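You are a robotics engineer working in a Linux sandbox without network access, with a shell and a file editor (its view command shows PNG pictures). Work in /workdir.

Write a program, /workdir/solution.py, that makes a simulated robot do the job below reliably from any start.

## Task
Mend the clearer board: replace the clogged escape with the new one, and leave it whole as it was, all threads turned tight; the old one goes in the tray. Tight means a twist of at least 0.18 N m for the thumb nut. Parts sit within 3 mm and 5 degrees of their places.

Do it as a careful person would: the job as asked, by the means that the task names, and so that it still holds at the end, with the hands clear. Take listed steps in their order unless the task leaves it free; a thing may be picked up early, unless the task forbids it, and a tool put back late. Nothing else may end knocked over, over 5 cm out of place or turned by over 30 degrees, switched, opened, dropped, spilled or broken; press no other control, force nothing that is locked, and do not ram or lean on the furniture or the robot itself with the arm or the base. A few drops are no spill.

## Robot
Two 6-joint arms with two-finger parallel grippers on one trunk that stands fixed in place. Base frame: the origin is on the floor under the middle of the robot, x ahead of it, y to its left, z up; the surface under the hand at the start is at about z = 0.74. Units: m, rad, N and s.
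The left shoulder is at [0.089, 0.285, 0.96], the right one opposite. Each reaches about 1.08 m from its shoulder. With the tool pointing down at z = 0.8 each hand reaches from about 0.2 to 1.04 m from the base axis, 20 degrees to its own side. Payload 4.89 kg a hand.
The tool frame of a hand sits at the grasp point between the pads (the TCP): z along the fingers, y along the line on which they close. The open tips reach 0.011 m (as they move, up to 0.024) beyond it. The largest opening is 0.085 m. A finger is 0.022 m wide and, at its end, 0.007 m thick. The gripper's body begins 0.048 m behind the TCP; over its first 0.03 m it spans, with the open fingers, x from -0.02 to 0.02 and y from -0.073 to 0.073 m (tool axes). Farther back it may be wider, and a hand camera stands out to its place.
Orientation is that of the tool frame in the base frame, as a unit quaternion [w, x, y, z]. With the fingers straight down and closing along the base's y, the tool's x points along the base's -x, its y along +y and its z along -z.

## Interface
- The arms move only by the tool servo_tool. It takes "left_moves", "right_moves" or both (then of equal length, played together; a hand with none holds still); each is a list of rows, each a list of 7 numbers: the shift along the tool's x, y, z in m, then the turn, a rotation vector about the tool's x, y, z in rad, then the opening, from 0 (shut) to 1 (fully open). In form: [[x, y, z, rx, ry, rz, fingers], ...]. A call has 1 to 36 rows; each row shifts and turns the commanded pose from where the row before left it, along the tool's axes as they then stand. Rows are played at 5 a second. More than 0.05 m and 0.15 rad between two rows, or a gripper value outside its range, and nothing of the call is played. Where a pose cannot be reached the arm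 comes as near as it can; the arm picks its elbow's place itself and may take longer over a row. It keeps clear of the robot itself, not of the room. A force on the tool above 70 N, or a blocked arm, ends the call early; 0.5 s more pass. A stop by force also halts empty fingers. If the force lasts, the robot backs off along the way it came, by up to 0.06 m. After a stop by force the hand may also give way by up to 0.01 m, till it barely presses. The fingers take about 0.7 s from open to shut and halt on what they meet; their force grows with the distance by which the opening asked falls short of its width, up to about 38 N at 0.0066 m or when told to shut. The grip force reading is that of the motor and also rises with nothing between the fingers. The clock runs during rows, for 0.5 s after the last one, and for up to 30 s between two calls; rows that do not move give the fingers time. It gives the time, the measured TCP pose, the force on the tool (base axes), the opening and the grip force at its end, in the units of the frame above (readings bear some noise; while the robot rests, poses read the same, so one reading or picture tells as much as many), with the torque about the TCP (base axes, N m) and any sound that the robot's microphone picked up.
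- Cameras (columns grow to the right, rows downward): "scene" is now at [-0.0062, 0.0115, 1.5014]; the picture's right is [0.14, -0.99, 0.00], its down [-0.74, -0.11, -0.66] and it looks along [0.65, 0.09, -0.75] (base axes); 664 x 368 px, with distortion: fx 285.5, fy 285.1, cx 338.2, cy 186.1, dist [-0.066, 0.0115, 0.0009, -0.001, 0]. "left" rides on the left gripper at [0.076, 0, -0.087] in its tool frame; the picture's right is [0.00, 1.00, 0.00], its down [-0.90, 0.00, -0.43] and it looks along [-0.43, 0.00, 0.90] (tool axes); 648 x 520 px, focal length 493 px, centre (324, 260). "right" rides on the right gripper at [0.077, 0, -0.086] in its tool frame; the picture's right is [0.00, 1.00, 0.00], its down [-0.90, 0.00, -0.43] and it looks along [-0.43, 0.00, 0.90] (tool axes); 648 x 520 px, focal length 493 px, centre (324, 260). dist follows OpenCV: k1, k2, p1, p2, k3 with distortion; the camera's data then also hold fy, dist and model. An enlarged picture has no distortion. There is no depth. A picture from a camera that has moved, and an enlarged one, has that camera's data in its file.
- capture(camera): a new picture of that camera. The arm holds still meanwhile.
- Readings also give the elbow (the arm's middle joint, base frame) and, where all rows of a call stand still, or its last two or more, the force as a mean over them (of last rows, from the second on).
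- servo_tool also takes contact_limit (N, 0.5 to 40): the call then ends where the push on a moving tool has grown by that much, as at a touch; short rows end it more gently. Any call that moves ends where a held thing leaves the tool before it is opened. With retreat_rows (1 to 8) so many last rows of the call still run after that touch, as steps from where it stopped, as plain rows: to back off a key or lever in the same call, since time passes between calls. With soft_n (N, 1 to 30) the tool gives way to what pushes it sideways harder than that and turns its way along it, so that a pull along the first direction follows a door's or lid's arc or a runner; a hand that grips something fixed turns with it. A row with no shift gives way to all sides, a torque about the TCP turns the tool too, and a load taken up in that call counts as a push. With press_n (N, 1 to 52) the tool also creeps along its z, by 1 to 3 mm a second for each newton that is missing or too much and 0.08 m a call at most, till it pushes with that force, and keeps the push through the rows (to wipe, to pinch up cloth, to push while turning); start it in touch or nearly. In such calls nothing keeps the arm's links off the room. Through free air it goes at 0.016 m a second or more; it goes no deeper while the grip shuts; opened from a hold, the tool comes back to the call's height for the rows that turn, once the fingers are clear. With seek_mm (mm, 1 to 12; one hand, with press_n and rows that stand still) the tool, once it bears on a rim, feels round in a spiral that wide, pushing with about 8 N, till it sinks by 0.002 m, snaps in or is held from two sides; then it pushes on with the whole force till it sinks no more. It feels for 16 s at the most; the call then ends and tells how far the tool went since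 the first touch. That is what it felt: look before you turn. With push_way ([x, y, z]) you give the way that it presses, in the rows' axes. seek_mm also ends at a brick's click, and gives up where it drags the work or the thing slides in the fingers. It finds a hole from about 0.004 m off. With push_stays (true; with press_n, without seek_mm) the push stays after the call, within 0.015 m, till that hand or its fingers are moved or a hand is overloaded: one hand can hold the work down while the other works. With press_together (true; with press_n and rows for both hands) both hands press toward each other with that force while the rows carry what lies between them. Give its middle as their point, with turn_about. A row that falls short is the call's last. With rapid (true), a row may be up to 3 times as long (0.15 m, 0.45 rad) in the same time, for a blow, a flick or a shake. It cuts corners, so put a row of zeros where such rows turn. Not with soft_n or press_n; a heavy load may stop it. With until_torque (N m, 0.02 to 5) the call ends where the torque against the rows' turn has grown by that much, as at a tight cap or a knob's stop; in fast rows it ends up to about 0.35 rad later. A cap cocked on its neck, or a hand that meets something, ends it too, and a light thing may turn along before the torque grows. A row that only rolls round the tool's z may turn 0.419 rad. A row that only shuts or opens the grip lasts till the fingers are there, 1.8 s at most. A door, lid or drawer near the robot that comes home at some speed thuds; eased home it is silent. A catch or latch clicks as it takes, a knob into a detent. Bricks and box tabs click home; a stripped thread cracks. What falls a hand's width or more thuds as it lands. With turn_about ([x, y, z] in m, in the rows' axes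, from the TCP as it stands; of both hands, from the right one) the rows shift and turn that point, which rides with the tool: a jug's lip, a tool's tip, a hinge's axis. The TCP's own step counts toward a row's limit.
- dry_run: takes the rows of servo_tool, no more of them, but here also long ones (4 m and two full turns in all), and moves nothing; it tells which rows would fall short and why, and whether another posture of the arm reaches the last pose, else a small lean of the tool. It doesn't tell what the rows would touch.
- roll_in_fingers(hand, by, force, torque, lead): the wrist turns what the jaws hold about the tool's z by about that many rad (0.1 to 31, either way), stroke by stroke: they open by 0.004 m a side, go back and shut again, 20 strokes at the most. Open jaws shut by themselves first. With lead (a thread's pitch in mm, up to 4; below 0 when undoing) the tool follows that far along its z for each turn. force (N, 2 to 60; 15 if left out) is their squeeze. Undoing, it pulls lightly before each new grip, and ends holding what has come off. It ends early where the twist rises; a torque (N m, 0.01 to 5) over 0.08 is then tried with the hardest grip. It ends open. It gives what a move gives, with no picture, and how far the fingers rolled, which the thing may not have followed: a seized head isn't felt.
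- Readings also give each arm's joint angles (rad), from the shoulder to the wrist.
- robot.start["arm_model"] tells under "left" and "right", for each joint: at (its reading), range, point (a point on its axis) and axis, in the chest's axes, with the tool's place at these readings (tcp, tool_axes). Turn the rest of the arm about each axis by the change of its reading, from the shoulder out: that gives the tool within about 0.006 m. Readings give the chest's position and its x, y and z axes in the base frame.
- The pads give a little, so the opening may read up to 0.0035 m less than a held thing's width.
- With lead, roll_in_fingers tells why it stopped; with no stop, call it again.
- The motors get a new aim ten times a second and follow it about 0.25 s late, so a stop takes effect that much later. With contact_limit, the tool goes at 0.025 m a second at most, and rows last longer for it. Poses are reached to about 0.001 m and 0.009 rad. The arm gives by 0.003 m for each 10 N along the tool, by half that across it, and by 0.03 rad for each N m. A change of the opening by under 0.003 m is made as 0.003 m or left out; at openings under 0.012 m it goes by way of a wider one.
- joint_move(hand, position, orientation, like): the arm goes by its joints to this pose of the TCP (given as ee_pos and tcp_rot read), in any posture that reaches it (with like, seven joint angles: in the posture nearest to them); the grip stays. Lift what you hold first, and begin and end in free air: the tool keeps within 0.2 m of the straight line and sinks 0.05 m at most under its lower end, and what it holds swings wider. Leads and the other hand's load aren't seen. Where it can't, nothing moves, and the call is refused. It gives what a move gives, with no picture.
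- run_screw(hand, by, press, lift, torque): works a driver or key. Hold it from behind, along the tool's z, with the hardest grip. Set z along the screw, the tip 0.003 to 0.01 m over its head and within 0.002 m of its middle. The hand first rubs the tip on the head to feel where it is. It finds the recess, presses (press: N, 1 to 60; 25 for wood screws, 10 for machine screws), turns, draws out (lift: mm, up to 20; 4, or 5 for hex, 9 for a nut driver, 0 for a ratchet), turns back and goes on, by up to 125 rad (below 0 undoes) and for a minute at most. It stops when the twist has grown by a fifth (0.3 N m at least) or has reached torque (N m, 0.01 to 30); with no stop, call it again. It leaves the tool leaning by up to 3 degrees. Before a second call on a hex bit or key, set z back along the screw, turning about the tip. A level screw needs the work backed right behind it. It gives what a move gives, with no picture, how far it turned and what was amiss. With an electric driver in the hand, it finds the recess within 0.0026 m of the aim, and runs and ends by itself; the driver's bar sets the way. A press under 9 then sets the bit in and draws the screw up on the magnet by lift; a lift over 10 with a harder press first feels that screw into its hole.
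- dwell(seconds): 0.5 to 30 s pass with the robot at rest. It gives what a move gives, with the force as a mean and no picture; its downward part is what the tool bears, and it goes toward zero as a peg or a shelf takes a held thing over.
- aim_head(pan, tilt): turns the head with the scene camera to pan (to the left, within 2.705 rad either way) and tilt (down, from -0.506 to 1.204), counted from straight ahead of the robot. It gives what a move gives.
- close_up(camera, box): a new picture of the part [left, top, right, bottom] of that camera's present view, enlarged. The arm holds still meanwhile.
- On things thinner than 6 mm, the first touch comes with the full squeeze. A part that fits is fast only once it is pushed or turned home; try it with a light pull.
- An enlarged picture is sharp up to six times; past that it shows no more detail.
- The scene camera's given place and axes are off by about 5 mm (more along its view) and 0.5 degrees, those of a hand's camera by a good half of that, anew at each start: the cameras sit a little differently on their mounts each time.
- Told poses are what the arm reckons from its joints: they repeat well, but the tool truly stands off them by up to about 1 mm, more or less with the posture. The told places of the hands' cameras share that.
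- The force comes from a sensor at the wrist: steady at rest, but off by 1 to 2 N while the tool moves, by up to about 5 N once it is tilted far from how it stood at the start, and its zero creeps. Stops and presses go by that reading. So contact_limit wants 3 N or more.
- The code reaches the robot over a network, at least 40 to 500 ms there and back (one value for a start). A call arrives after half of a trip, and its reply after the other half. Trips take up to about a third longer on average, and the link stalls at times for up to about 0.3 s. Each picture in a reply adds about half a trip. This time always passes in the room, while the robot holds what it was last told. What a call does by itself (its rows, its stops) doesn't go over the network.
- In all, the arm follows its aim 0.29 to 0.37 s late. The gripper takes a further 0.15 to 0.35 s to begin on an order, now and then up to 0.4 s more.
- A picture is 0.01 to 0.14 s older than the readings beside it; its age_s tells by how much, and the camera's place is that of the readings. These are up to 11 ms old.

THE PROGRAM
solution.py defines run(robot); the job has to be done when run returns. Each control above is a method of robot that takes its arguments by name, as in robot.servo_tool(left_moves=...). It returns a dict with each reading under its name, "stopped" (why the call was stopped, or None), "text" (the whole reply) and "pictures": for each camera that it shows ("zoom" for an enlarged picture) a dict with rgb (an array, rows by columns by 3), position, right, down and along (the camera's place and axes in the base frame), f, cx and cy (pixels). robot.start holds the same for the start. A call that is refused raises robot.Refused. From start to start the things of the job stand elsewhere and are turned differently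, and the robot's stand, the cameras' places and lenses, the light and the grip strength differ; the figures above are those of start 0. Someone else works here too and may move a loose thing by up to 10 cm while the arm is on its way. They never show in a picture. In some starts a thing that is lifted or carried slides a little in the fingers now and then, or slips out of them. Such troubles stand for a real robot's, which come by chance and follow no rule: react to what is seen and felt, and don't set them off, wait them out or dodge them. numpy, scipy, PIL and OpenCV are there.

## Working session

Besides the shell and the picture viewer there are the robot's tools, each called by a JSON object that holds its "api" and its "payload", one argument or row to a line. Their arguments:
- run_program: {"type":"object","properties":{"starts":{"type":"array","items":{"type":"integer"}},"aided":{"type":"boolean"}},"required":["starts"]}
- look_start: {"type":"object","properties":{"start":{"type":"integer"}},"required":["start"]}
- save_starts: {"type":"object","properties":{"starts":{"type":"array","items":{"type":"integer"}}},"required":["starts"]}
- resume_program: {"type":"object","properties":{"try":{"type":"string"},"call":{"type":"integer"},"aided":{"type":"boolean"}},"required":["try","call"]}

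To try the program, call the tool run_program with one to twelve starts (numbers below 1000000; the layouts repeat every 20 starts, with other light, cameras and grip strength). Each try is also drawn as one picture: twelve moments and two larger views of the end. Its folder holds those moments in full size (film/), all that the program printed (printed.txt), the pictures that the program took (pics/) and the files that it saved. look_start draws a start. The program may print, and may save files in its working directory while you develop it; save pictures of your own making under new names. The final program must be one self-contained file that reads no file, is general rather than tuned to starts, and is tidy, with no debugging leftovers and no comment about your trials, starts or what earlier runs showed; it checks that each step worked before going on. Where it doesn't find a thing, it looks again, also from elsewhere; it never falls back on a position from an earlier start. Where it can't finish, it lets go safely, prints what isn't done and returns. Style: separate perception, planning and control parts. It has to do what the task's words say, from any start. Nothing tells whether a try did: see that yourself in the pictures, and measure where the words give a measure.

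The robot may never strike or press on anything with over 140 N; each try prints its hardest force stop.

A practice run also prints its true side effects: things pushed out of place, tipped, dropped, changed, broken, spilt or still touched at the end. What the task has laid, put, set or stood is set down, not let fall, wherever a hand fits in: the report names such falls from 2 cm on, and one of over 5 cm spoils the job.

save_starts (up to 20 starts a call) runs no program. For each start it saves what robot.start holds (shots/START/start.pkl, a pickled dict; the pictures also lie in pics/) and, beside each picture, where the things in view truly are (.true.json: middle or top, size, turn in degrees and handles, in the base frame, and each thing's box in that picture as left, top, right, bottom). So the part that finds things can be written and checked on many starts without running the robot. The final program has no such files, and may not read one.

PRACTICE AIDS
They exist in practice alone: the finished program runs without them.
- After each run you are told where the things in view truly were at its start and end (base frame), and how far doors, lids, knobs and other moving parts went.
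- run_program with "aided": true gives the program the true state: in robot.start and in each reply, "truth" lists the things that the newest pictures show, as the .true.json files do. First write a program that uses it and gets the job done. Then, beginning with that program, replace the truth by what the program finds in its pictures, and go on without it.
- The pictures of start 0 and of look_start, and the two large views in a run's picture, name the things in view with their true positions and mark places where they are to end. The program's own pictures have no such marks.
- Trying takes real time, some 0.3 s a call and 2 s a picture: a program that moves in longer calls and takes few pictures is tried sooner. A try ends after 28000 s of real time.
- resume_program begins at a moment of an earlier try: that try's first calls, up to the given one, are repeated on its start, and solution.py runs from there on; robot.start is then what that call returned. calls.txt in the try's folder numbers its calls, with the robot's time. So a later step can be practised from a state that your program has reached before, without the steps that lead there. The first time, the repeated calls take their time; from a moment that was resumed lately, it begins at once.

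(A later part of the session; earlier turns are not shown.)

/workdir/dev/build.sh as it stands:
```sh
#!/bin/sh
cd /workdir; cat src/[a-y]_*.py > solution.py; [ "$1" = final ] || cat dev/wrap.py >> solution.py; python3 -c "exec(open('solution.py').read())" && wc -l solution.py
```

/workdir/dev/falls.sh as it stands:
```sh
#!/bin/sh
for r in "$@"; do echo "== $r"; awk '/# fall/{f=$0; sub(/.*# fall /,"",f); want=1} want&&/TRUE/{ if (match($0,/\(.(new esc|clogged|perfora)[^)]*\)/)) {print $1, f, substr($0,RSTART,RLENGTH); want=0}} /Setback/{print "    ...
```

{"api": "run_program", "payload": {
  "starts": [14,11,7,3],
  "aided": true
}}

```text
start 14: the program ran to its end; ended at 1261 s after 411 calls; force stops 0; side effects: none; picture: runs/037_start14/film.png
truly, at the start (base frame, m): clearer board middle [0.763, 0.132, 0.761], turned -98.0 degrees; new escape middle [0.662, 0.443, 0.748], turned -12.0 degrees; perforated cover middle [0.763, 0.132, 0.778], turned -98.0 degrees; thumb nut middle [0.77, 0.182, 0.78], turned -98.0 degrees; thumb nut middle [0.756, 0.083, 0.78], turned -98.0 degrees; clogged escape middle [0.763, 0.132, 0.762], turned -98.0 degrees; tray top [0.671, -0.233, 0.744], turned -84.0 degrees; tray middle [0.671, -0.233, 0.756], turned -84.0 degrees
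truly, at the end (base frame, m): clearer board middle [0.763, 0.133, 0.761], turned -98.0 degrees; new escape middle [0.764, 0.132, 0.762], turned 82.0 degrees; perforated cover middle [0.763, 0.132, 0.778], turned -98.0 degrees; thumb nut middle [0.832, 0.184, 0.762], turned -133.0 degrees; thumb nut middle [0.817, 0.064, 0.762], turned -129.0 degrees; clogged escape middle [0.67, -0.235, 0.752], turned -174.0 degrees; tray top [0.671, -0.233, 0.744], turned -84.0 degrees; separator middle [0.725, -0.711, 0.792], turned 0.0 degrees; separator middle [0.725, -0.746, 0.792], turned 0.0 degrees; separator middle [0.725, -0.779, 0.792], turned 0.0 degrees; comb section middle [0.569, -0.892, 0.794], turned -92.0 degrees; comb section middle [0.651, -0.892, 0.794], turned -87.0 degrees
[236] Setback: the clogged escape is nowhere to be seen
[260] Setback: the clogged escape was hemmed in, and has to be taken anew from a free place
[366] Setback: the new escape is nowhere to be seen

start 11: the program ran to its end; ended at 1431 s after 469 calls; force stops 0; side effects: none; picture: runs/037_start11/film.png
truly, at the start (base frame, m): clearer board middle [0.643, 0.137, 0.761], turned -95.0 degrees; new escape middle [0.573, 0.504, 0.748], turned 164.0 degrees; perforated cover middle [0.643, 0.137, 0.778], turned -95.0 degrees; thumb nut middle [0.648, 0.187, 0.78], turned -95.0 degrees; thumb nut middle [0.638, 0.087, 0.78], turned -95.0 degrees; clogged escape middle [0.643, 0.137, 0.762], turned -95.0 degrees; tray top [0.524, -0.243, 0.744], turned -74.0 degrees; tray middle [0.524, -0.243, 0.756], turned -74.0 degrees
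truly, at the end (base frame, m): clearer board middle [0.643, 0.137, 0.761], turned -95.0 degrees; new escape middle [0.643, 0.138, 0.762], turned -95.0 degrees; perforated cover middle [0.643, 0.138, 0.778], turned -95.0 degrees; thumb nut middle [0.711, 0.191, 0.762], turned -130.0 degrees; thumb nut middle [0.7, 0.071, 0.762], turned -131.0 degrees; clogged escape middle [0.524, -0.245, 0.752], turned 16.0 degrees; tray top [0.524, -0.243, 0.744], turned -74.0 degrees; separator middle [0.625, -0.711, 0.792], turned 0.0 degrees; separator middle [0.625, -0.746, 0.792], turned 0.0 degrees; separator middle [0.625, -0.779, 0.792], turned 0.0 degrees; comb section middle [0.469, -0.892, 0.794], turned -92.0 degrees; comb section middle [0.551, -0.892, 0.794], turned -87.0 degrees; comb section middle [0.633, -0.892, 0.794], turned -91.0 degrees; comb section middle [0.715, -0.892, 0.794], turned -88.0 degrees
[246] Setback: the clogged escape is nowhere to be seen
[291] Setback: the clogged escape is nowhere to be seen
[341] Setback: the clogged escape is nowhere to be seen
[410] Setback: the new escape is nowhere to be seen

start 7: the program ran to its end; ended at 1339 s after 428 calls; force stops 0; side effects: none; picture: runs/037_start7/film.png
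truly, at the start (base frame, m): clearer board middle [0.703, 0.122, 0.761], turned -95.0 degrees; new escape middle [0.636, 0.43, 0.748], turned 15.0 degrees; perforated cover middle [0.703, 0.122, 0.778], turned -95.0 degrees; thumb nut middle [0.708, 0.172, 0.78], turned -95.0 degrees; thumb nut middle [0.699, 0.073, 0.78], turned -95.0 degrees; clogged escape middle [0.703, 0.122, 0.762], turned -95.0 degrees; tray top [0.707, -0.236, 0.744], turned -111.0 degrees; tray middle [0.707, -0.236, 0.756], turned -111.0 degrees
truly, at the end (base frame, m): clearer board middle [0.703, 0.123, 0.761], turned -95.0 degrees; new escape middle [0.704, 0.123, 0.762], turned 85.0 degrees; perforated cover middle [0.704, 0.123, 0.778], turned -95.0 degrees; thumb nut middle [0.771, 0.177, 0.762], turned -129.0 degrees; thumb nut middle [0.759, 0.057, 0.762], turned -127.0 degrees; clogged escape middle [0.708, -0.237, 0.752], turned 160.0 degrees; tray top [0.707, -0.236, 0.744], turned -111.0 degrees; separator middle [0.675, -0.711, 0.792], turned 0.0 degrees; separator middle [0.675, -0.746, 0.792], turned 0.0 degrees; separator middle [0.675, -0.779, 0.792], turned 0.0 degrees; comb section middle [0.519, -0.892, 0.794], turned -92.0 degrees; comb section middle [0.601, -0.892, 0.794], turned -87.0 degrees; comb section middle [0.683, -0.892, 0.794], turned -91.0 degrees
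[238] Setback: the clogged escape is nowhere to be seen
[285] Setback: the clogged escape is nowhere to be seen
[383] Setback: the new escape is nowhere to be seen

start 3: the program ran to its end; ended at 1090 s after 403 calls; force stops 0; side effects: none; picture: runs/037_start3/film.png
truly, at the start (base frame, m): clearer board middle [0.422, 0.051, 0.761], turned -90.0 degrees; new escape middle [0.59, 0.446, 0.748], turned -25.0 degrees; perforated cover middle [0.422, 0.051, 0.778], turned -90.0 degrees; thumb nut middle [0.422, 0.101, 0.78], turned -90.0 degrees; thumb nut middle [0.422, 0.001, 0.78], turned -90.0 degrees; clogged escape middle [0.422, 0.051, 0.762], turned -90.0 degrees; tray top [0.606, -0.273, 0.744], turned -98.0 degrees; tray middle [0.606, -0.273, 0.756], turned -98.0 degrees; leaflet middle [0.843, 0.062, 0.873], turned -77.0 degrees; clay plant pot middle [0.9, -0.39, 0.81], turned -98.0 degrees
truly, at the end (base frame, m): clearer board middle [0.421, 0.052, 0.761], turned -90.0 degrees; new escape middle [0.421, 0.052, 0.762], turned -90.0 degrees; perforated cover middle [0.421, 0.052, 0.778], turned -90.0 degrees; thumb nut middle [0.485, 0.111, 0.762], turned -102.0 degrees; thumb nut middle [0.484, -0.009, 0.762], turned -93.0 degrees; clogged escape middle [0.606, -0.273, 0.752], turned -8.0 degrees; tray top [0.606, -0.273, 0.744], turned -98.0 degrees; separator middle [0.525, -0.761, 0.792], turned 0.0 degrees; separator middle [0.525, -0.796, 0.792], turned 0.0 degrees; separator middle [0.525, -0.829, 0.792], turned 0.0 degrees
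[252] Setback: the clogged escape was hemmed in, and has to be taken anew from a free place
[303] Setback: the clogged escape is nowhere to be seen
```

```bash
cd /workdir && dev/falls.sh 037_start14 037_start11 037_start7 037_start3
```

```text
== 037_start14
[211] clogged escape [ 0.37 -3.48 -2.33] ('clogged', 0.781, 0.129, 0.78, -102.0, 90)
       [236] the clogged escape is nowhere to be seen
[253] clogged escape [-3.44  2.73 -6.8 ] ('clogged', 0.744, 0.135, 0.778, -99.0, 43)
       [260] the clogged escape was hemmed in, and has to be ta
[283] clogged escape [ 1.42 -2.52 -3.35] ('clogged', 0.763, 0.133, 0.762, -97.0, 0)
[324] new escape [ 3.35  2.78 15.62] ('new esc', 0.756, 0.141, 0.762, -98.0, 0)
[338] new escape [-0.06  3.16 -7.77] ('new esc', 0.747, 0.135, 0.78, -100.0, 90)
       [366] the new escape is nowhere to be seen
== 037_start11
[217] clogged escape [ 1.05  3.49 -3.95] ('clogged', 0.628, 0.139, 0.78, -96.0, 90)
       [246] the clogged escape is nowhere to be seen
[263] clogged escape [ 0.45 -3.74  0.38] ('clogged', 0.657, 0.136, 0.78, 83.0, 90)
       [291] the clogged escape is nowhere to be seen
[308] clogged escape [ 2.26 -2.44  3.65] ('clogged', 0.658, 0.136, 0.78, 84.0, 90)
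       [341] the clogged escape is nowhere to be seen
[385] new escape [ -1.14   3.8  -16.34] ('new esc', 0.627, 0.139, 0.78, 84.0, 90)
       [410] the new escape is nowhere to be seen
[427] new escape [ 0.55 -2.32 12.83] ('new esc', 0.642, 0.137, 0.762, -95.0, 0)
== 037_start7
[209] clogged escape [2.58 2.12 8.75] ('clogged', 0.682, 0.123, 0.78, -96.0, 90)
       [238] the clogged escape is nowhere to be seen
[255] clogged escape [ 0.91  2.66 -3.72] ('clogged', 0.688, 0.124, 0.78, 84.0, 90)
       [285] the clogged escape is nowhere to be seen
[302] clogged escape [-0.69 -2.74  8.33] ('clogged', 0.704, 0.123, 0.762, -95.0, 0)
[343] new escape [ 1.66 -3.45 -4.44] ('new esc', 0.703, 0.123, 0.762, -95.0, 0)
[357] new escape [-2.01  2.88 -9.7 ] ('new esc', 0.678, 0.127, 0.781, -94.0, 79)
       [383] the new escape is nowhere to be seen
== 037_start3
[233] clogged escape [ 3.58  1.92 -4.72] ('clogged', 0.42, 0.056, 0.79, -91.0, 0)
[245] clogged escape [ 3.07  2.86 -7.26] ('clogged', 0.402, 0.052, 0.778, -90.0, 42)
       [252] the clogged escape was hemmed in, and has to be ta
[275] clogged escape [2.83 2.31 0.83] ('clogged', 0.406, 0.052, 0.78, -89.0, 90)
       [303] the clogged escape is nowhere to be seen
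[347] new escape [-1.02 -2.56  2.81] ('new esc', 0.421, 0.052, 0.762, -90.0, 0)
[368] new escape [ 1.21  2.09 -3.16] ('new esc', 0.422, 0.052, 0.798, -90.0, 0)
```

```bash
cd /workdir && echo '{"drop":0.1,"most":4,"seed":7,"attempts":6,"spots":3}' > dev/cfg.json && dev/build.sh
```

```text
1797 solution.py
```

{"api": "run_program", "payload": {
  "starts": [2,9,13,16],
  "aided": true
}}

```text
start 2: the program ran to its end; ended at 1153 s after 526 calls; force stops 0; side effects: none; picture: runs/038_start2/film.png
truly, at the start (base frame, m): clearer board middle [0.734, -0.036, 0.761], turned -93.0 degrees; new escape middle [0.69, 0.297, 0.748], turned 155.0 degrees; perforated cover middle [0.734, -0.036, 0.778], turned -93.0 degrees; thumb nut middle [0.737, 0.014, 0.78], turned -93.0 degrees; thumb nut middle [0.731, -0.086, 0.78], turned -93.0 degrees; clogged escape middle [0.734, -0.036, 0.762], turned -93.0 degrees; tray top [0.69, -0.4, 0.744], turned -69.0 degrees; tray middle [0.69, -0.4, 0.756], turned -69.0 degrees
truly, at the end (base frame, m): clearer board middle [0.733, -0.035, 0.761], turned -93.0 degrees; new escape middle [0.733, -0.035, 0.762], turned 87.0 degrees; perforated cover middle [0.733, -0.036, 0.778], turned -94.0 degrees; thumb nut middle [0.736, 0.014, 0.78], turned -167.0 degrees; thumb nut middle [0.73, -0.085, 0.78], turned 13.0 degrees; clogged escape middle [0.691, -0.401, 0.752], turned -159.0 degrees; tray top [0.69, -0.4, 0.744], turned -69.0 degrees; tray middle [0.69, -0.4, 0.756], turned -69.0 degrees; separator middle [0.725, -0.861, 0.792], turned 0.0 degrees; separator middle [0.725, -0.896, 0.792], turned 0.0 degrees
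[170] # injected drop of right nut
[173] Setback: the right nut is not between the fingers as it should be
[214] # injected drop of cover
[217] Setback: the cover is not between the fingers as it should be
[248] # injected drop of clogged escape
[251] Setback: the clogged escape is not between the fingers as it should be
[288] Setback: the new escape is not between the fingers as it should be
[351] Setback: the left nut is not between the fingers as it should be
[368] # injected drop of left nut
[371] Setback: the left nut is not between the fingers as it should be
[391] Setback: the left nut is not between the fingers as it should be

start 9: the program ran to its end; ended at 1142 s after 443 calls; force stops 0; side effects: none; picture: runs/038_start9/film.png
truly, at the start (base frame, m): clearer board middle [0.65, 0.017, 0.761], turned -89.0 degrees; new escape middle [0.588, 0.382, 0.748], turned -120.0 degrees; perforated cover middle [0.65, 0.017, 0.778], turned -89.0 degrees; thumb nut middle [0.649, 0.067, 0.78], turned -89.0 degrees; thumb nut middle [0.65, -0.033, 0.78], turned -89.0 degrees; clogged escape middle [0.65, 0.017, 0.762], turned -89.0 degrees; tray top [0.634, -0.328, 0.744], turned -110.0 degrees; tray middle [0.634, -0.328, 0.756], turned -110.0 degrees
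truly, at the end (base frame, m): clearer board middle [0.649, 0.017, 0.761], turned -89.0 degrees; new escape middle [0.649, 0.016, 0.762], turned -89.0 degrees; perforated cover middle [0.649, 0.017, 0.778], turned -89.0 degrees; thumb nut middle [0.648, 0.067, 0.78], turned 16.0 degrees; thumb nut middle [0.65, -0.033, 0.78], turned -76.0 degrees; clogged escape middle [0.635, -0.33, 0.752], turned 160.0 degrees; tray top [0.634, -0.328, 0.744], turned -110.0 degrees; separator middle [0.625, -0.861, 0.792], turned 0.0 degrees; separator middle [0.625, -0.896, 0.792], turned 0.0 degrees; tray middle [0.634, -0.328, 0.756], turned -110.0 degrees; separator middle [0.625, -0.929, 0.792], turned 0.0 degrees
[184] # injected drop of cover
[187] Setback: the cover is not between the fingers as it should be
[223] # injected drop of clogged escape
[226] Setback: the clogged escape is not between the fingers as it should be
[245] # injected drop of new escape
[248] Setback: the new escape is not between the fingers as it should be
[264] # injected drop of new escape
[267] Setback: the new escape is not between the fingers as it should be

start 13: the program ran to its end; ended at 1367 s after 592 calls; force stops 0; side effects: none; picture: runs/038_start13/film.png
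truly, at the start (base frame, m): clearer board middle [0.658, 0.134, 0.761], turned -88.0 degrees; new escape middle [0.491, 0.503, 0.748], turned 29.0 degrees; perforated cover middle [0.658, 0.134, 0.778], turned -88.0 degrees; thumb nut middle [0.656, 0.184, 0.78], turned -88.0 degrees; thumb nut middle [0.659, 0.084, 0.78], turned -88.0 degrees; clogged escape middle [0.658, 0.134, 0.762], turned -88.0 degrees; tray top [0.526, -0.24, 0.744], turned -114.0 degrees; tray middle [0.526, -0.24, 0.756], turned -114.0 degrees
truly, at the end (base frame, m): clearer board middle [0.658, 0.133, 0.761], turned -88.0 degrees; new escape middle [0.658, 0.133, 0.762], turned -89.0 degrees; perforated cover middle [0.658, 0.133, 0.778], turned -87.0 degrees; thumb nut middle [0.657, 0.183, 0.78], turned -12.0 degrees; thumb nut middle [0.659, 0.083, 0.78], turned 47.0 degrees; clogged escape middle [0.526, -0.241, 0.752], turned 156.0 degrees; tray top [0.526, -0.24, 0.744], turned -114.0 degrees; separator middle [0.625, -0.711, 0.792], turned 0.0 degrees; separator middle [0.625, -0.746, 0.792], turned 0.0 degrees; separator middle [0.625, -0.779, 0.792], turned 0.0 degrees; comb section middle [0.469, -0.892, 0.794], turned -92.0 degrees; comb section middle [0.551, -0.892, 0.794], turned -87.0 degrees; comb section middle [0.633, -0.892, 0.794], turned -91.0 degrees; comb section middle [0.715, -0.892, 0.794], turned -88.0 degrees
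[338] # injected drop of right nut
[341] Setback: the right nut is not between the fingers as it should be
[393] # injected drop of right nut
[396] Setback: the right nut is not between the fingers as it should be
[456] # injected drop of right nut
[459] Setback: the right nut is not between the fingers as it should be
[476] # injected drop of right nut
[479] Setback: the right nut is not between the fingers as it should be
[517] Setback: the right nut has slid in the fingers

start 16: the program ran to its end; ended at 1110 s after 497 calls; force stops 0; side effects: none; picture: runs/038_start16/film.png
truly, at the start (base frame, m): clearer board middle [0.581, 0.019, 0.761], turned -81.0 degrees; new escape middle [0.653, 0.384, 0.748], turned 132.0 degrees; perforated cover middle [0.581, 0.019, 0.778], turned -81.0 degrees; thumb nut middle [0.573, 0.068, 0.78], turned -81.0 degrees; thumb nut middle [0.589, -0.031, 0.78], turned -81.0 degrees; clogged escape middle [0.581, 0.019, 0.762], turned -81.0 degrees; tray top [0.54, -0.317, 0.744], turned -86.0 degrees; tray middle [0.54, -0.317, 0.756], turned -86.0 degrees; leaflet middle [0.909, -0.048, 0.873], turned -82.0 degrees
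truly, at the end (base frame, m): clearer board middle [0.581, 0.018, 0.761], turned -81.0 degrees; new escape middle [0.582, 0.018, 0.762], turned 99.0 degrees; perforated cover middle [0.581, 0.018, 0.778], turned -81.0 degrees; thumb nut middle [0.574, 0.068, 0.78], turned 19.0 degrees; thumb nut middle [0.589, -0.031, 0.78], turned 18.0 degrees; clogged escape middle [0.54, -0.317, 0.752], turned -175.0 degrees; tray top [0.54, -0.317, 0.744], turned -86.0 degrees; separator middle [0.625, -0.811, 0.792], turned 0.0 degrees; separator middle [0.625, -0.846, 0.792], turned 0.0 degrees; separator middle [0.625, -0.879, 0.792], turned 0.0 degrees; tray middle [0.54, -0.317, 0.756], turned -86.0 degrees
[261] # injected drop of clogged escape
[264] Setback: the clogged escape is not between the fingers as it should be
[299] # injected drop of new escape
[302] Setback: the new escape is not between the fingers as it should be
[316] # injected drop of new escape
[319] Setback: the new escape is not between the fingers as it should be
```

```bash
cd /workdir && cat dev/tight.py && python3 dev/tight.py 038_start2 038_start9 038_start13 038_start16; for r in 038_start2 038_start9 038_start13 038_start16; do grep -h "is tight" runs/$r/dbg.txt; done; cat dev/seg.sh
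```

```text
import sys, pickle, numpy as np
for run in sys.argv[1:]:
    L=[e for e in pickle.load(open(f'/workdir/runs/{run}/log.pkl','rb')) if e[1]=='servo_tool' and 'left_moves' in e[2]]
    seq=[];out=[]
    for n,_,kw,r in L:
        rows=np.array(kw['left_moves'])
        if len(rows)==1 and 0.03<rows[0,5]<0.1 and rows[0,6]==0: seq.append((n,r['left_ft_torque'][2],r['left_grasp_force']))
        elif seq: print(run,seq[0][0],'grip %.0f'%seq[0][2],' '.join('%2.0f'%(100*t) for _,t,_ in seq)); seq=[]
038_start2 450 grip 38 10 13 14 17 24 25 33 36
038_start2 517 grip 39  8 15 20 21 34 33
038_start9 369 grip 34  8  5 15 16 25 23 37 41
038_start9 434 grip 34  4 13 18 28 33 39
038_start13 318 grip 41 37 41
038_start13 581 grip 41 36 26 25 16  7 20 33 43
038_start16 425 grip 42 16 21 25 23 36 38
038_start16 489 grip 42  9 12 31 47 46
[457] >>> The left nut is tight, at 0.31 N m.
[522] >>> The right nut is tight, at 0.32 N m.
[376] >>> The left nut is tight, at 0.33 N m.
[439] >>> The right nut is tight, at 0.30 N m.
[319] >>> The left nut is tight, at 0.34 N m.
[588] >>> The right nut is tight, at 0.32 N m.
[430] >>> The left nut is tight, at 0.34 N m.
[493] >>> The right nut is tight, at 0.45 N m.
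#!/bin/sh
# seg.sh run from to : lines of dbg.txt between call numbers
awk -v a=$2 -v b=$3 '{n=substr($1,2)+0; if(n>=a && n<=b) print}' /workdir/runs/$1/dbg.txt | cut -c1-${4:-210}
```

```bash
cd /workdir && dev/seg.sh 038_start13 479 530 200
```

```text
[479]    l t1090 1 rows  [645.3 137.4 819.4] j7 2.286 F [1.1, -0.2, -0.3] Tz 0.03 w 0.0374 0.0  
[479] >>> Setback: the right nut is not between the fingers as it should be
[480]    l t1096 25 rows  [ 600.8  130.9 1045.4] j7 0.319 F [1.0, -0.4, -0.3] Tz 0.04 w 0.0374 0.0  
[481]    TRUE [('thumb n', 0.637, 0.166, 0.78, 19.0, 0)]
[481]   sight board 1 (658.2 132.1 764.0 | 92.5 tilt 0.0) -> (657.5 131.4 764.0 | 91.7 tilt 0.0) [[0.94, 0.82, 0.8]]
[482]    l t1099 1 rows  [ 600.7  130.9 1045.4] j7 0.319 F [0.8, -0.5, -0.7] Tz 0.03 w 0.0403 0.1  
[483]    l t1102 11 rows  [673.1 133.5 853.4] j7 0.267 F [0.9, -0.6, 0.1] Tz 0.03 w 0.0403 0.1  
[484]   sight cover 1 (657.5 131.4 772.0 | 91.7 tilt 0.0) -> (658.2 132.3 772.0 | 92.5 tilt 0.0) []
[485]    l t1105 7 rows  [657.2 187.4 887. ] j7 0.208 F [1.4, -0.8, -0.6] Tz 0.03 w 0.0403 0.0  
[487]    l t1107 6 rows  [651.6 224.9 887.1] j7 0.148 F [0.7, -1.1, -0.3] Tz 0.04 w 0.0403 0.0  
[489]    l t1110 8 rows  [656.4 125.2 886.4] j7 0.298 F [1.0, -0.3, -0.6] Tz 0.03 w 0.0403 0.0  
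[490] between ('(638.3 164.6 784.6 | -175.4 tilt 0.0)', 'TILT 14')
[491]    l t1130 1 rows  [656.4 125.3 886.4] j7 0.298 F [1.0, -0.4, -0.5] Tz 0.02 w 0.0333 0.1  
[492]    l t1132 7 rows  [637.6 166.5 833.7] j7 1.065 F [0.9, -0.6, -0.3] Tz 0.04 w 0.0333 0.1  
[493]    l t1135 9 rows {'contact_limit': 4.0} [637.6 166.5 804.4] j7 1.063 F [0.7, -1.1, -0.2] Tz 0.04 w 0.0333 0.0  
[494]    l t1137 1 rows  [637.6 166.5 804.4] j7 1.063 F [0.7, -0.9, -0.5] Tz 0.04 w 0.0259 40.5  
[494] grasp ('right nut', 'in board', '(33.2 18.5 30.6 | 92.0 tilt 0.0)', array([ 0.38, -0.58,  6.79]))
[495]    l t1139 6 rows {'contact_limit': 5.0} [637.9 166.2 825.5] j7 1.063 F [0.7, -0.8, -0.9] Tz 0.02 w 0.0259 41.1  
[496]    l t1140 2 rows  [637.8 166.2 826.4] j7 1.063 F [0.9, -0.3, -1.1] Tz 0.02 w 0.0259 40.6  
[497]    l t1144 13 rows  [600.9 296.5 826.3] j7 -0.757 F [1.0, -0.9, -1.0] Tz 0.04 w 0.0259 41.4  
[498]    l t1145 2 rows  [600.9 296.4 826.3] j7 -0.756 F [0.6, -0.8, -0.9] Tz 0.04 w 0.0259 40.8  
[499]    l t1152 32 rows {'contact_limit': 4.0} [601.7 296.4 786.3] j7 -0.756 F [1.0, -0.5, -0.1] Tz 0.05 w 0.0259 41.2 stopped in row 30 (left hand): TOUCH 
[499] lower ('right nut', -2.5)
[500]    l t1153 1 rows  [601.7 296.4 786.3] j7 -0.756 F [0.9, -1.0, -0.4] Tz 0.04 w 0.0377 0.2  
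[501]    l t1155 5 rows  [601.3 296.2 816. ] j7 -0.756 F [0.8, -1.0, -0.4] Tz 0.02 w 0.0381 0.2  
[502]    l t1158 11 rows  [613.  346.6 850.4] j7 -0.077 F [1.1, -0.8, -0.4] Tz 0.04 w 0.0377 0.0  
[503]    TRUE [('thumb n', 0.601, 0.297, 0.762, -73.0, 0)]
[504]    l t1161 6 rows  [612.8 347.5 850.2] j7 -0.075 F [1.0, -1.2, -0.2] Tz 0.04 w 0.0377 0.0  
[506]    l t1164 8 rows  [617.5 247.3 850. ] j7 0.112 F [1.1, -0.3, -0.2] Tz 0.04 w 0.0377 0.0  
[507] between ('(601.2 295.1 768.8 | 17.2 tilt 0.0)', 'TILT 1')
[508]    l t1166 1 rows  [617.5 247.3 850. ] j7 0.112 F [1.0, -0.4, -0.2] Tz 0.04 w 0.0337 0.0  
[509]    l t1168 3 rows  [601.2 296.  812.4] j7 0.024 F [1.1, -1.1, -0.5] Tz 0.05 w 0.0337 0.1  
[510]    l t1170 9 rows {'contact_limit': 4.0} [601.  296.1 781.9] j7 0.024 F [0.9, -1.0, -0.2] Tz 0.05 w 0.0337 0.0  
[511]    l t1172 1 rows  [601.1 296.1 782. ] j7 0.024 F [1.1, -1.4, -0.2] Tz 0.04 w 0.0252 40.9  
[511] grasp ('right nut', 'in board', '(165.2 49.9 14.8 | -0.0 tilt 0.0)', array([-0.33, -0.15,  0.16]))
[512]    l t1175 9 rows {'contact_limit': 5.0} [601.2 296.5 819.1] j7 0.023 F [1.0, -0.5, -1.1] Tz 0.03 w 0.0252 40.9  
[513]    l t1176 2 rows  [601.2 296.5 819.1] j7 0.023 F [1.0, -0.7, -1.1] Tz 0.02 w 0.0252 40.7  
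[514]    l t1181 21 rows  [659.8  84.4 819.4] j7 3.035 F [0.6, -0.6, -0.8] Tz 0.04 w 0.0252 40.7  
[515]    l t1183 4 rows  [607.6  71.8 819. ] j7 2.749 F [0.5, -0.4, -0.4] Tz 0.03 w 0.0252 41.2  
[516]    TRUE [('thumb n', 0.607, 0.072, 0.796, 62.0, 0)]
[516]   find STUD_EDGES (660.4 82.3 782.0 | 92.5 tilt 0.0) [1.0, 1.0, 1.0, 1.0] (659.4 81.7 782.0 | 92.4 tilt 0.0)
[516] find_studs (657.2 131.7 754.0 | 92.5 tilt 0.0)
[517]   find BORE_EDGES (607.7 70.2 805.8 | -133.3 tilt 0.1) [1.0, 1.0, 1.0, 1.0] (609.0 69.0 805.8 | 160.6 tilt 0.1)
[517] >>> Setback: the right nut has slid in the fingers
[518]    l t1186 2 rows  [607.6  71.8 819. ] j7 2.749 F [0.7, -0.4, -0.5] Tz 0.04 w 0.0252 41.2  
[519]    l t1190 18 rows  [722.1  75.  819.8] j7 0.344 F [0.9, -0.7, -0.7] Tz 0.04 w 0.0252 40.8  
[520]    l t1192 2 rows  [722.   75.  819.8] j7 0.344 F [0.7, -0.9, -1.0] Tz 0.04 w 0.0252 40.8  
[521]    l t1198 32 rows {'contact_limit': 4.0} [722.   74.8 784.8] j7 0.344 F [1.1, -0.8, 0.1] Tz 0.05 w 0.0252 40.7 stopped in row 26 (left hand): TOUCH 
[521] lower ('right nut', 2.6)
[522]    l t1199 1 rows  [722.   74.8 784.8] j7 0.344 F [1.1, -0.5, -0.2] Tz 0.05 w 0.0374 0.1  
[523]    l t1201 5 rows  [721.7  75.  814.5] j7 0.344 F [1.1, -0.9, -0.9] Tz 0.01 w 0.0374 0.1  
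[524]    l t1205 13 rows  [ 602.2  132.  1045.6] j7 0.304 F [1.4, -0.7, -0.6] Tz 0.03 w 0.0374 0.0  
[525]    TRUE [('thumb n', 0.722, 0.075, 0.762, -72.0, 0)]
[525]   sight board 1 (657.2 131.7 764.0 | 92.5 tilt 0.0) -> (657.8 131.7 764.0 | 91.6 tilt 0.0) [[0.95, 0.81, 0.81]]
[526]    l t1208 1 rows  [ 602.3  132.  1045.5] j7 0.304 F [1.4, -0.5, -0.3] Tz 0.03 w 0.0403 0.0  
[527]    l t1211 11 rows  [673.5 134.2 853.6] j7 0.258 F [0.7, -0.7, 0.2] Tz 0.05 w 0.04 0.0  
[528]   sight cover 1 (657.8 131.7 772.0 | 91.6 tilt 0.0) -> (658.3 132.1 772.0 | 92.5 tilt 0.0) []
[529]    l t1214 7 rows  [735.2 126.4 850.2] j7 0.267 F [0.7, -0.7, -0.4] Tz 0.04 w 0.04 0.1  
```

```bash
cd /workdir && dev/seg.sh 038_start13 296 322 200; echo; dev/seg.sh 038_start13 562 592 200
```

```text
[296]    l t670 14 rows  [656.8 183.4 803.9] j7 2.847 F [0.8, -0.6, 0.0] Tz 0.03 w 0.0377 0.0  
[297]    l t672 1 rows  [656.5 183.6 804.3] j7 2.845 F [1.6, 0.6, 0.2] Tz 0.03 w 0.0259 41.2  
[298]    l t678 19 rows {'until_torque': 0.1} [656.6 183.3 803.5] j7 -2.85 F [-1.6, -0.2, 0.2] Tz 0.06 w 0.0259 40.7  
[299]    l t679 1 rows  [656.9 183.2 804.3] j7 -2.85 F [1.0, -0.7, 0.1] Tz 0.04 w 0.0377 0.2  
[300]    l t683 14 rows  [656.5 183.1 802.7] j7 2.857 F [1.3, -0.6, 0.1] Tz 0.02 w 0.0377 0.1  
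[301]    l t684 1 rows  [656.4 183.5 803.2] j7 2.855 F [1.9, 1.6, 0.4] Tz 0.03 w 0.0259 40.8  
[302]    l t691 20 rows {'until_torque': 0.1} [656.5 183.3 802.3] j7 -2.848 F [2.4, -0.2, 0.3] Tz 0.06 w 0.0259 40.2  
[303]    l t692 1 rows  [656.9 183.2 802.9] j7 -2.85 F [0.9, -0.9, 0.1] Tz 0.04 w 0.0377 0.1  
[304]    l t696 14 rows  [656.2 183.2 803.1] j7 2.85 F [1.3, -0.1, 0.0] Tz 0.04 w 0.0377 0.0  
[305]    l t698 1 rows  [657.  183.6 803.4] j7 2.85 F [1.4, -0.3, 0.0] Tz 0.03 w 0.0255 41.2  
[306]    l t705 20 rows {'until_torque': 0.1} [656.8 183.5 802.3] j7 -2.85 F [3.5, -1.1, 0.3] Tz 0.06 w 0.0252 40.1  
[307]    l t706 1 rows  [656.5 183.6 802.6] j7 -2.854 F [0.8, -0.6, 0.3] Tz 0.05 w 0.0374 0.0  
[308]    l t710 14 rows  [656.8 183.5 801.3] j7 2.854 F [1.1, -0.6, 0.2] Tz 0.03 w 0.0374 0.0  
[309]    l t712 1 rows  [656.6 183.6 801.6] j7 2.852 F [1.4, 0.1, 0.2] Tz 0.04 w 0.0252 40.9  
[310]    l t716 20 rows {'until_torque': 0.1} [656.7 183.3 800.7] j7 -2.847 F [2.6, -0.8, 0.8] Tz 0.06 w 0.0252 40.0  
[311]    l t718 1 rows  [656.4 183.3 801. ] j7 -2.847 F [1.0, -0.6, 0.4] Tz 0.04 w 0.0374 0.0  
[312]    l t722 14 rows  [656.6 183.2 800.9] j7 2.85 F [1.0, -0.5, -0.1] Tz 0.03 w 0.0374 0.1  
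[313]    l t723 1 rows  [656.4 183.4 801.2] j7 2.848 F [1.5, 0.8, 0.1] Tz 0.04 w 0.0255 40.7  
[314]    l t728 19 rows {'until_torque': 0.1} [656.7 183.  800.6] j7 -1.265 F [2.3, -1.3, -0.1] Tz -0.22 w 0.0252 40.9 stopped in row 16 (left hand): the torque grew by the amount asked 
[315]    l t729 1 rows  [656.3 183.  800.9] j7 -1.246 F [0.9, -0.5, 0.0] Tz 0.04 w 0.0374 0.1  
[316]    l t732 10 rows  [656.4 182.9 799.4] j7 2.847 F [0.5, -0.2, 0.3] Tz 0.03 w 0.0374 0.1  
[317]    l t734 1 rows  [656.6 183.4 799.7] j7 2.847 F [0.5, 1.3, 1.0] Tz 0.05 w 0.0255 40.8  
[318]    l t735 1 rows  [656.5 183.3 799.7] j7 2.794 F [3.8, -0.2, -0.3] Tz 0.37 w 0.0255 41.0  
[319]    l t736 1 rows  [656.5 183.3 799.7] j7 2.742 F [3.1, -0.5, 0.0] Tz 0.41 w 0.0255 41.2  
[319] >>> The left nut is tight, at 0.34 N m.
[320]    l t737 1 rows  [656.4 183.4 800.1] j7 2.731 F [0.9, -0.5, -0.1] Tz 0.03 w 0.0377 0.1  
[321]    l t739 5 rows  [656.4 183.4 830.1] j7 2.731 F [0.9, -0.6, -0.2] Tz 0.03 w 0.0377 0.0  
[321] >>> tightening the right nut
[322]    r t745 22 rows  [ 503.7 -599.8 1041.9] j7 -0.675 F [0.0, 1.5, 0.3] Tz -0.01 w 0.0 32.7  

[562]    l t1290 1 rows  [659.4  83.  804. ] j7 -2.85 F [0.4, -0.5, -0.5] Tz 0.04 w 0.0374 0.1  
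[563]    l t1294 14 rows  [659.3  82.9 802.5] j7 2.852 F [0.8, -0.4, -0.6] Tz 0.02 w 0.0374 0.1  
[564]    l t1295 1 rows  [659.8  83.  802.8] j7 2.852 F [1.9, -0.3, 0.9] Tz 0.04 w 0.0255 40.7  
[565]    l t1301 20 rows {'until_torque': 0.1} [659.9  83.5 801.5] j7 -2.854 F [2.5, -1.0, -0.5] Tz 0.07 w 0.0252 40.9  
[566]    l t1302 1 rows  [659.6  83.4 802.3] j7 -2.854 F [0.8, -0.3, -0.6] Tz 0.04 w 0.0374 0.1  
[567]    l t1306 14 rows  [660.1  83.7 802.6] j7 2.85 F [1.0, -0.6, -0.6] Tz 0.04 w 0.0374 0.0  
[568]    l t1308 1 rows  [659.9  83.6 802.1] j7 2.85 F [2.2, -0.6, -0.7] Tz 0.05 w 0.0255 41.1  
[569]    l t1314 20 rows {'until_torque': 0.1} [659.8  83.2 801.3] j7 -2.848 F [2.1, -0.6, -0.6] Tz 0.07 w 0.0255 40.9  
[570]    l t1316 1 rows  [659.6  83.3 802.8] j7 -2.848 F [0.9, -0.1, -0.8] Tz 0.05 w 0.0374 0.1  
[571]    l t1320 14 rows  [659.7  83.3 800.8] j7 2.85 F [0.8, -0.7, -1.2] Tz 0.04 w 0.0374 0.0  
[572]    l t1321 1 rows  [659.6  83.5 801.3] j7 2.85 F [2.1, 1.1, -0.2] Tz 0.06 w 0.0255 41.4  
[573]    l t1326 20 rows {'until_torque': 0.1} [659.7  83.2 800.1] j7 -2.85 F [1.9, -0.6, -0.9] Tz 0.07 w 0.0255 41.0  
[574]    l t1328 1 rows  [659.5  83.3 800.4] j7 -2.85 F [0.7, -0.5, -0.8] Tz 0.04 w 0.0377 0.1  
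[575]    l t1331 14 rows  [659.4  83.5 800.6] j7 2.852 F [0.6, -0.4, -1.2] Tz 0.05 w 0.0377 0.0  
[576]    l t1333 1 rows  [659.8  83.2 801. ] j7 2.852 F [2.3, -1.0, -1.1] Tz 0.03 w 0.0255 40.8  
[577]    l t1337 20 rows {'until_torque': 0.1} [659.7  83.2 800.5] j7 -0.698 F [1.6, -0.3, -0.4] Tz -0.15 w 0.0252 40.9 stopped in row 15 (left hand): the torque grew by the amount asked 
[578]    l t1339 1 rows  [659.4  83.2 800.8] j7 -0.684 F [0.7, -0.3, -0.8] Tz 0.04 w 0.0374 0.1  
[579]    l t1342 9 rows  [659.4  83.5 799.7] j7 2.848 F [0.6, -0.6, -0.9] Tz 0.04 w 0.0374 0.1  
[580]    l t1343 1 rows  [659.8  83.2 800. ] j7 2.847 F [-1.3, -2.3, 0.4] Tz -0.03 w 0.0255 40.6  
[581]    l t1344 1 rows  [659.6  83.3 799.9] j7 2.801 F [0.6, -0.7, 1.2] Tz 0.36 w 0.0259 41.3  
[582]    l t1346 1 rows  [659.5  83.5 799.8] j7 2.737 F [-1.2, -0.5, -1.2] Tz 0.26 w 0.0259 40.7  
[583]    l t1347 1 rows  [659.4  83.6 799.8] j7 2.677 F [0.7, 0.0, -1.0] Tz 0.25 w 0.0259 41.1  
[584]    l t1348 1 rows  [659.7  83.4 799.8] j7 2.608 F [1.3, -1.6, -1.2] Tz 0.16 w 0.0255 40.6  
[585]    l t1349 1 rows  [659.4  83.7 799.8] j7 2.55 F [1.1, 0.6, -0.6] Tz 0.07 w 0.0255 40.6  
[586]    l t1350 1 rows  [659.5  83.5 799.8] j7 2.492 F [1.7, -0.3, -0.8] Tz 0.2 w 0.0252 41.3  
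[587]    l t1351 1 rows  [659.3  83.8 799.8] j7 2.442 F [0.7, 0.6, -0.9] Tz 0.33 w 0.0252 40.3  
[588]    l t1352 1 rows  [659.6  83.4 799.8] j7 2.379 F [1.4, -0.8, -0.9] Tz 0.43 w 0.0255 40.7  
[588] >>> The right nut is tight, at 0.32 N m.
[589]    l t1354 1 rows  [659.4  83.5 800. ] j7 2.367 F [1.0, -0.2, -1.1] Tz 0.05 w 0.0374 0.0  
[590]    l t1356 5 rows  [659.5  83.3 829.5] j7 2.365 F [0.8, -0.4, -1.1] Tz 0.02 w 0.0374 0.1  
[591]    l t1362 24 rows  [ 500.1  601.8 1050.2] j7 -0.677 F [0.7, -0.5, -1.1] Tz 0.05 w 0.0374 0.0  
[592]    r t1367 22 rows  [ 501.4 -598.8 1044.1] j7 -0.668 F [0.3, 1.2, 0.1] Tz 0.03 w 0.0 33.2  
```

```bash
cd /workdir && echo '{"mode":"nutdrop","n":5,"seed":11,"attempts":5,"spots":3}' > dev/cfg.json && dev/build.sh
```

```text
1797 solution.py
```

{"api": "run_program", "payload": {
  "starts": [0,5,12,17],
  "aided": true
}}

```text
start 0: the program ran to its end; ended at 563 s after 286 calls; force stops 0; side effects: none; picture: runs/039_start0/film.png
truly, at the start (base frame, m): clearer board middle [0.672, 0.137, 0.761], turned -74.0 degrees; new escape middle [0.768, 0.486, 0.748], turned 28.0 degrees; perforated cover middle [0.672, 0.137, 0.778], turned -74.0 degrees; thumb nut middle [0.659, 0.185, 0.78], turned -74.0 degrees; thumb nut middle [0.685, 0.089, 0.78], turned -74.0 degrees; clogged escape middle [0.672, 0.137, 0.762], turned -74.0 degrees; tray top [0.83, -0.271, 0.744], turned -110.0 degrees; tray middle [0.83, -0.271, 0.756], turned -110.0 degrees
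truly, at the end (base frame, m): clearer board middle [0.672, 0.137, 0.761], turned -74.0 degrees; new escape middle [0.768, 0.486, 0.748], turned 28.0 degrees; perforated cover middle [0.672, 0.137, 0.778], turned -74.0 degrees; thumb nut middle [0.684, -0.063, 0.767], turned -66.0 degrees; thumb nut middle [0.685, 0.089, 0.78], turned -74.0 degrees; clogged escape middle [0.672, 0.137, 0.762], turned -74.0 degrees; tray top [0.83, -0.271, 0.744], turned -110.0 degrees; separator middle [0.725, -0.761, 0.792], turned 0.0 degrees; separator middle [0.725, -0.796, 0.792], turned 0.0 degrees; separator middle [0.725, -0.829, 0.792], turned 0.0 degrees; comb section middle [0.569, -0.942, 0.794], turned -92.0 degrees; comb section middle [0.651, -0.942, 0.794], turned -87.0 degrees
[89] # drop
[106] # drop
[123] # drop
[140] # drop
[169] Setback: the left nut is nowhere to be seen
[197] Setback: the left nut is nowhere to be seen
[225] Setback: the left nut is nowhere to be seen
[257] Setback: the left nut is nowhere to be seen
[285] Setback: the left nut is nowhere to be seen
[285] Stopped, as there were too many setbacks. Not done: pick, drop, pick, aside, tightening the left nut, undo, undo.

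start 5: the program ran to its end; ended at 698 s after 355 calls; force stops 0; side effects: none; picture: runs/039_start5/film.png
truly, at the start (base frame, m): clearer board middle [0.552, -0.003, 0.761], turned -99.0 degrees; new escape middle [0.606, 0.39, 0.748], turned 142.0 degrees; perforated cover middle [0.552, -0.003, 0.778], turned -99.0 degrees; thumb nut middle [0.56, 0.047, 0.78], turned -99.0 degrees; thumb nut middle [0.544, -0.052, 0.78], turned -99.0 degrees; clogged escape middle [0.552, -0.003, 0.762], turned -99.0 degrees; tray top [0.585, -0.351, 0.744], turned -85.0 degrees; tray middle [0.585, -0.351, 0.756], turned -85.0 degrees; leaflet middle [0.937, -0.105, 0.873], turned -76.0 degrees
truly, at the end (base frame, m): clearer board middle [0.552, -0.003, 0.761], turned -99.0 degrees; new escape middle [0.606, 0.39, 0.748], turned 142.0 degrees; perforated cover middle [0.552, -0.003, 0.778], turned -99.0 degrees; thumb nut middle [0.56, 0.047, 0.78], turned -6.0 degrees; thumb nut middle [0.544, -0.052, 0.78], turned -59.0 degrees; clogged escape middle [0.552, -0.003, 0.762], turned -99.0 degrees; tray top [0.585, -0.351, 0.744], turned -85.0 degrees; separator middle [0.625, -0.861, 0.792], turned 0.0 degrees; tray middle [0.585, -0.351, 0.756], turned -85.0 degrees; separator middle [0.625, -0.896, 0.792], turned 0.0 degrees; separator middle [0.625, -0.929, 0.792], turned 0.0 degrees
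[95] # drop
[112] # drop
[129] # drop
[146] # drop
[211] # drop
[327] # breakaway left nut [18, 8, 10, 12, 1, 1, 4, 1, -1, 2, 2, 2, 2, 3]
[354] # breakaway right nut [14, 17, 20, 11, 6, 3, 5, 2, 3, 6, 2, 4, 3, 3]

start 12: the program ran to its end; ended at 1051 s after 467 calls; force stops 0; side effects: none; picture: runs/039_start12/film.png
truly, at the start (base frame, m): clearer board middle [0.705, 0.032, 0.761], turned -80.0 degrees; new escape middle [0.684, 0.468, 0.748], turned 79.0 degrees; perforated cover middle [0.705, 0.032, 0.778], turned -80.0 degrees; thumb nut middle [0.696, 0.081, 0.78], turned -80.0 degrees; thumb nut middle [0.713, -0.018, 0.78], turned -80.0 degrees; clogged escape middle [0.705, 0.032, 0.762], turned -80.0 degrees; tray top [0.783, -0.332, 0.744], turned -94.0 degrees; tray middle [0.783, -0.332, 0.756], turned -94.0 degrees
truly, at the end (base frame, m): clearer board middle [0.705, 0.032, 0.761], turned -80.0 degrees; new escape middle [0.684, 0.468, 0.748], turned 79.0 degrees; perforated cover middle [0.705, 0.032, 0.778], turned -80.0 degrees; thumb nut middle [0.696, 0.081, 0.78], turned -165.0 degrees; thumb nut middle [0.714, -0.017, 0.78], turned -32.0 degrees; clogged escape middle [0.705, 0.032, 0.762], turned -80.0 degrees; tray top [0.783, -0.332, 0.744], turned -94.0 degrees; separator middle [0.725, -0.811, 0.792], turned 0.0 degrees; separator middle [0.725, -0.846, 0.792], turned 0.0 degrees; separator middle [0.725, -0.879, 0.792], turned 0.0 degrees
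[117] # drop
[179] # drop
[196] # drop
[213] # drop
[275] # drop
[439] # breakaway left nut [22, 16, 11, 8, 22, 24, 18, 14, 7, 4, 3, 4, 3, 3]
[466] # breakaway right nut [20, 10, 7, 7, 8, 6, 3, 0, 2, 3, 3, 3, 3, 3]

start 17: the program ran to its end; ended at 944 s after 428 calls; force stops 0; side effects: none; picture: runs/039_start17/film.png
truly, at the start (base frame, m): clearer board middle [0.618, -0.069, 0.761], turned -107.0 degrees; new escape middle [0.524, 0.3, 0.748], turned -159.0 degrees; perforated cover middle [0.618, -0.069, 0.778], turned -107.0 degrees; thumb nut middle [0.633, -0.021, 0.78], turned -107.0 degrees; thumb nut middle [0.603, -0.117, 0.78], turned -107.0 degrees; clogged escape middle [0.618, -0.069, 0.762], turned -107.0 degrees; tray top [0.597, -0.448, 0.744], turned -80.0 degrees; tray middle [0.597, -0.448, 0.756], turned -80.0 degrees; leaflet middle [0.958, -0.184, 0.873], turned -95.0 degrees; clay plant pot middle [1.0, -0.54, 0.81], turned -98.0 degrees
truly, at the end (base frame, m): clearer board middle [0.618, -0.068, 0.761], turned -107.0 degrees; new escape middle [0.524, 0.3, 0.748], turned -159.0 degrees; perforated cover middle [0.618, -0.068, 0.778], turned -107.0 degrees; thumb nut middle [0.633, -0.02, 0.78], turned -175.0 degrees; thumb nut middle [0.603, -0.115, 0.78], turned -61.0 degrees; clogged escape middle [0.618, -0.068, 0.762], turned -107.0 degrees; tray top [0.597, -0.448, 0.744], turned -80.0 degrees; tray middle [0.597, -0.448, 0.756], turned -80.0 degrees; separator middle [0.625, -0.911, 0.792], turned 0.0 degrees; separator middle [0.625, -0.946, 0.792], turned 0.0 degrees
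[113] # drop
[130] # drop
[178] # drop
[240] # drop
[257] Setback: the left nut is not between the fingers as it should be
[291] # drop
[400] # breakaway left nut [21, 13, 25, 32, 27, 13, 15, 12, 4, 4, 5, 4, 2, 4]
[427] # breakaway right nut [19, 19, 6, 3, 9, 5, 6, 1, 4, 3, 2, 2, 2, 3]
```

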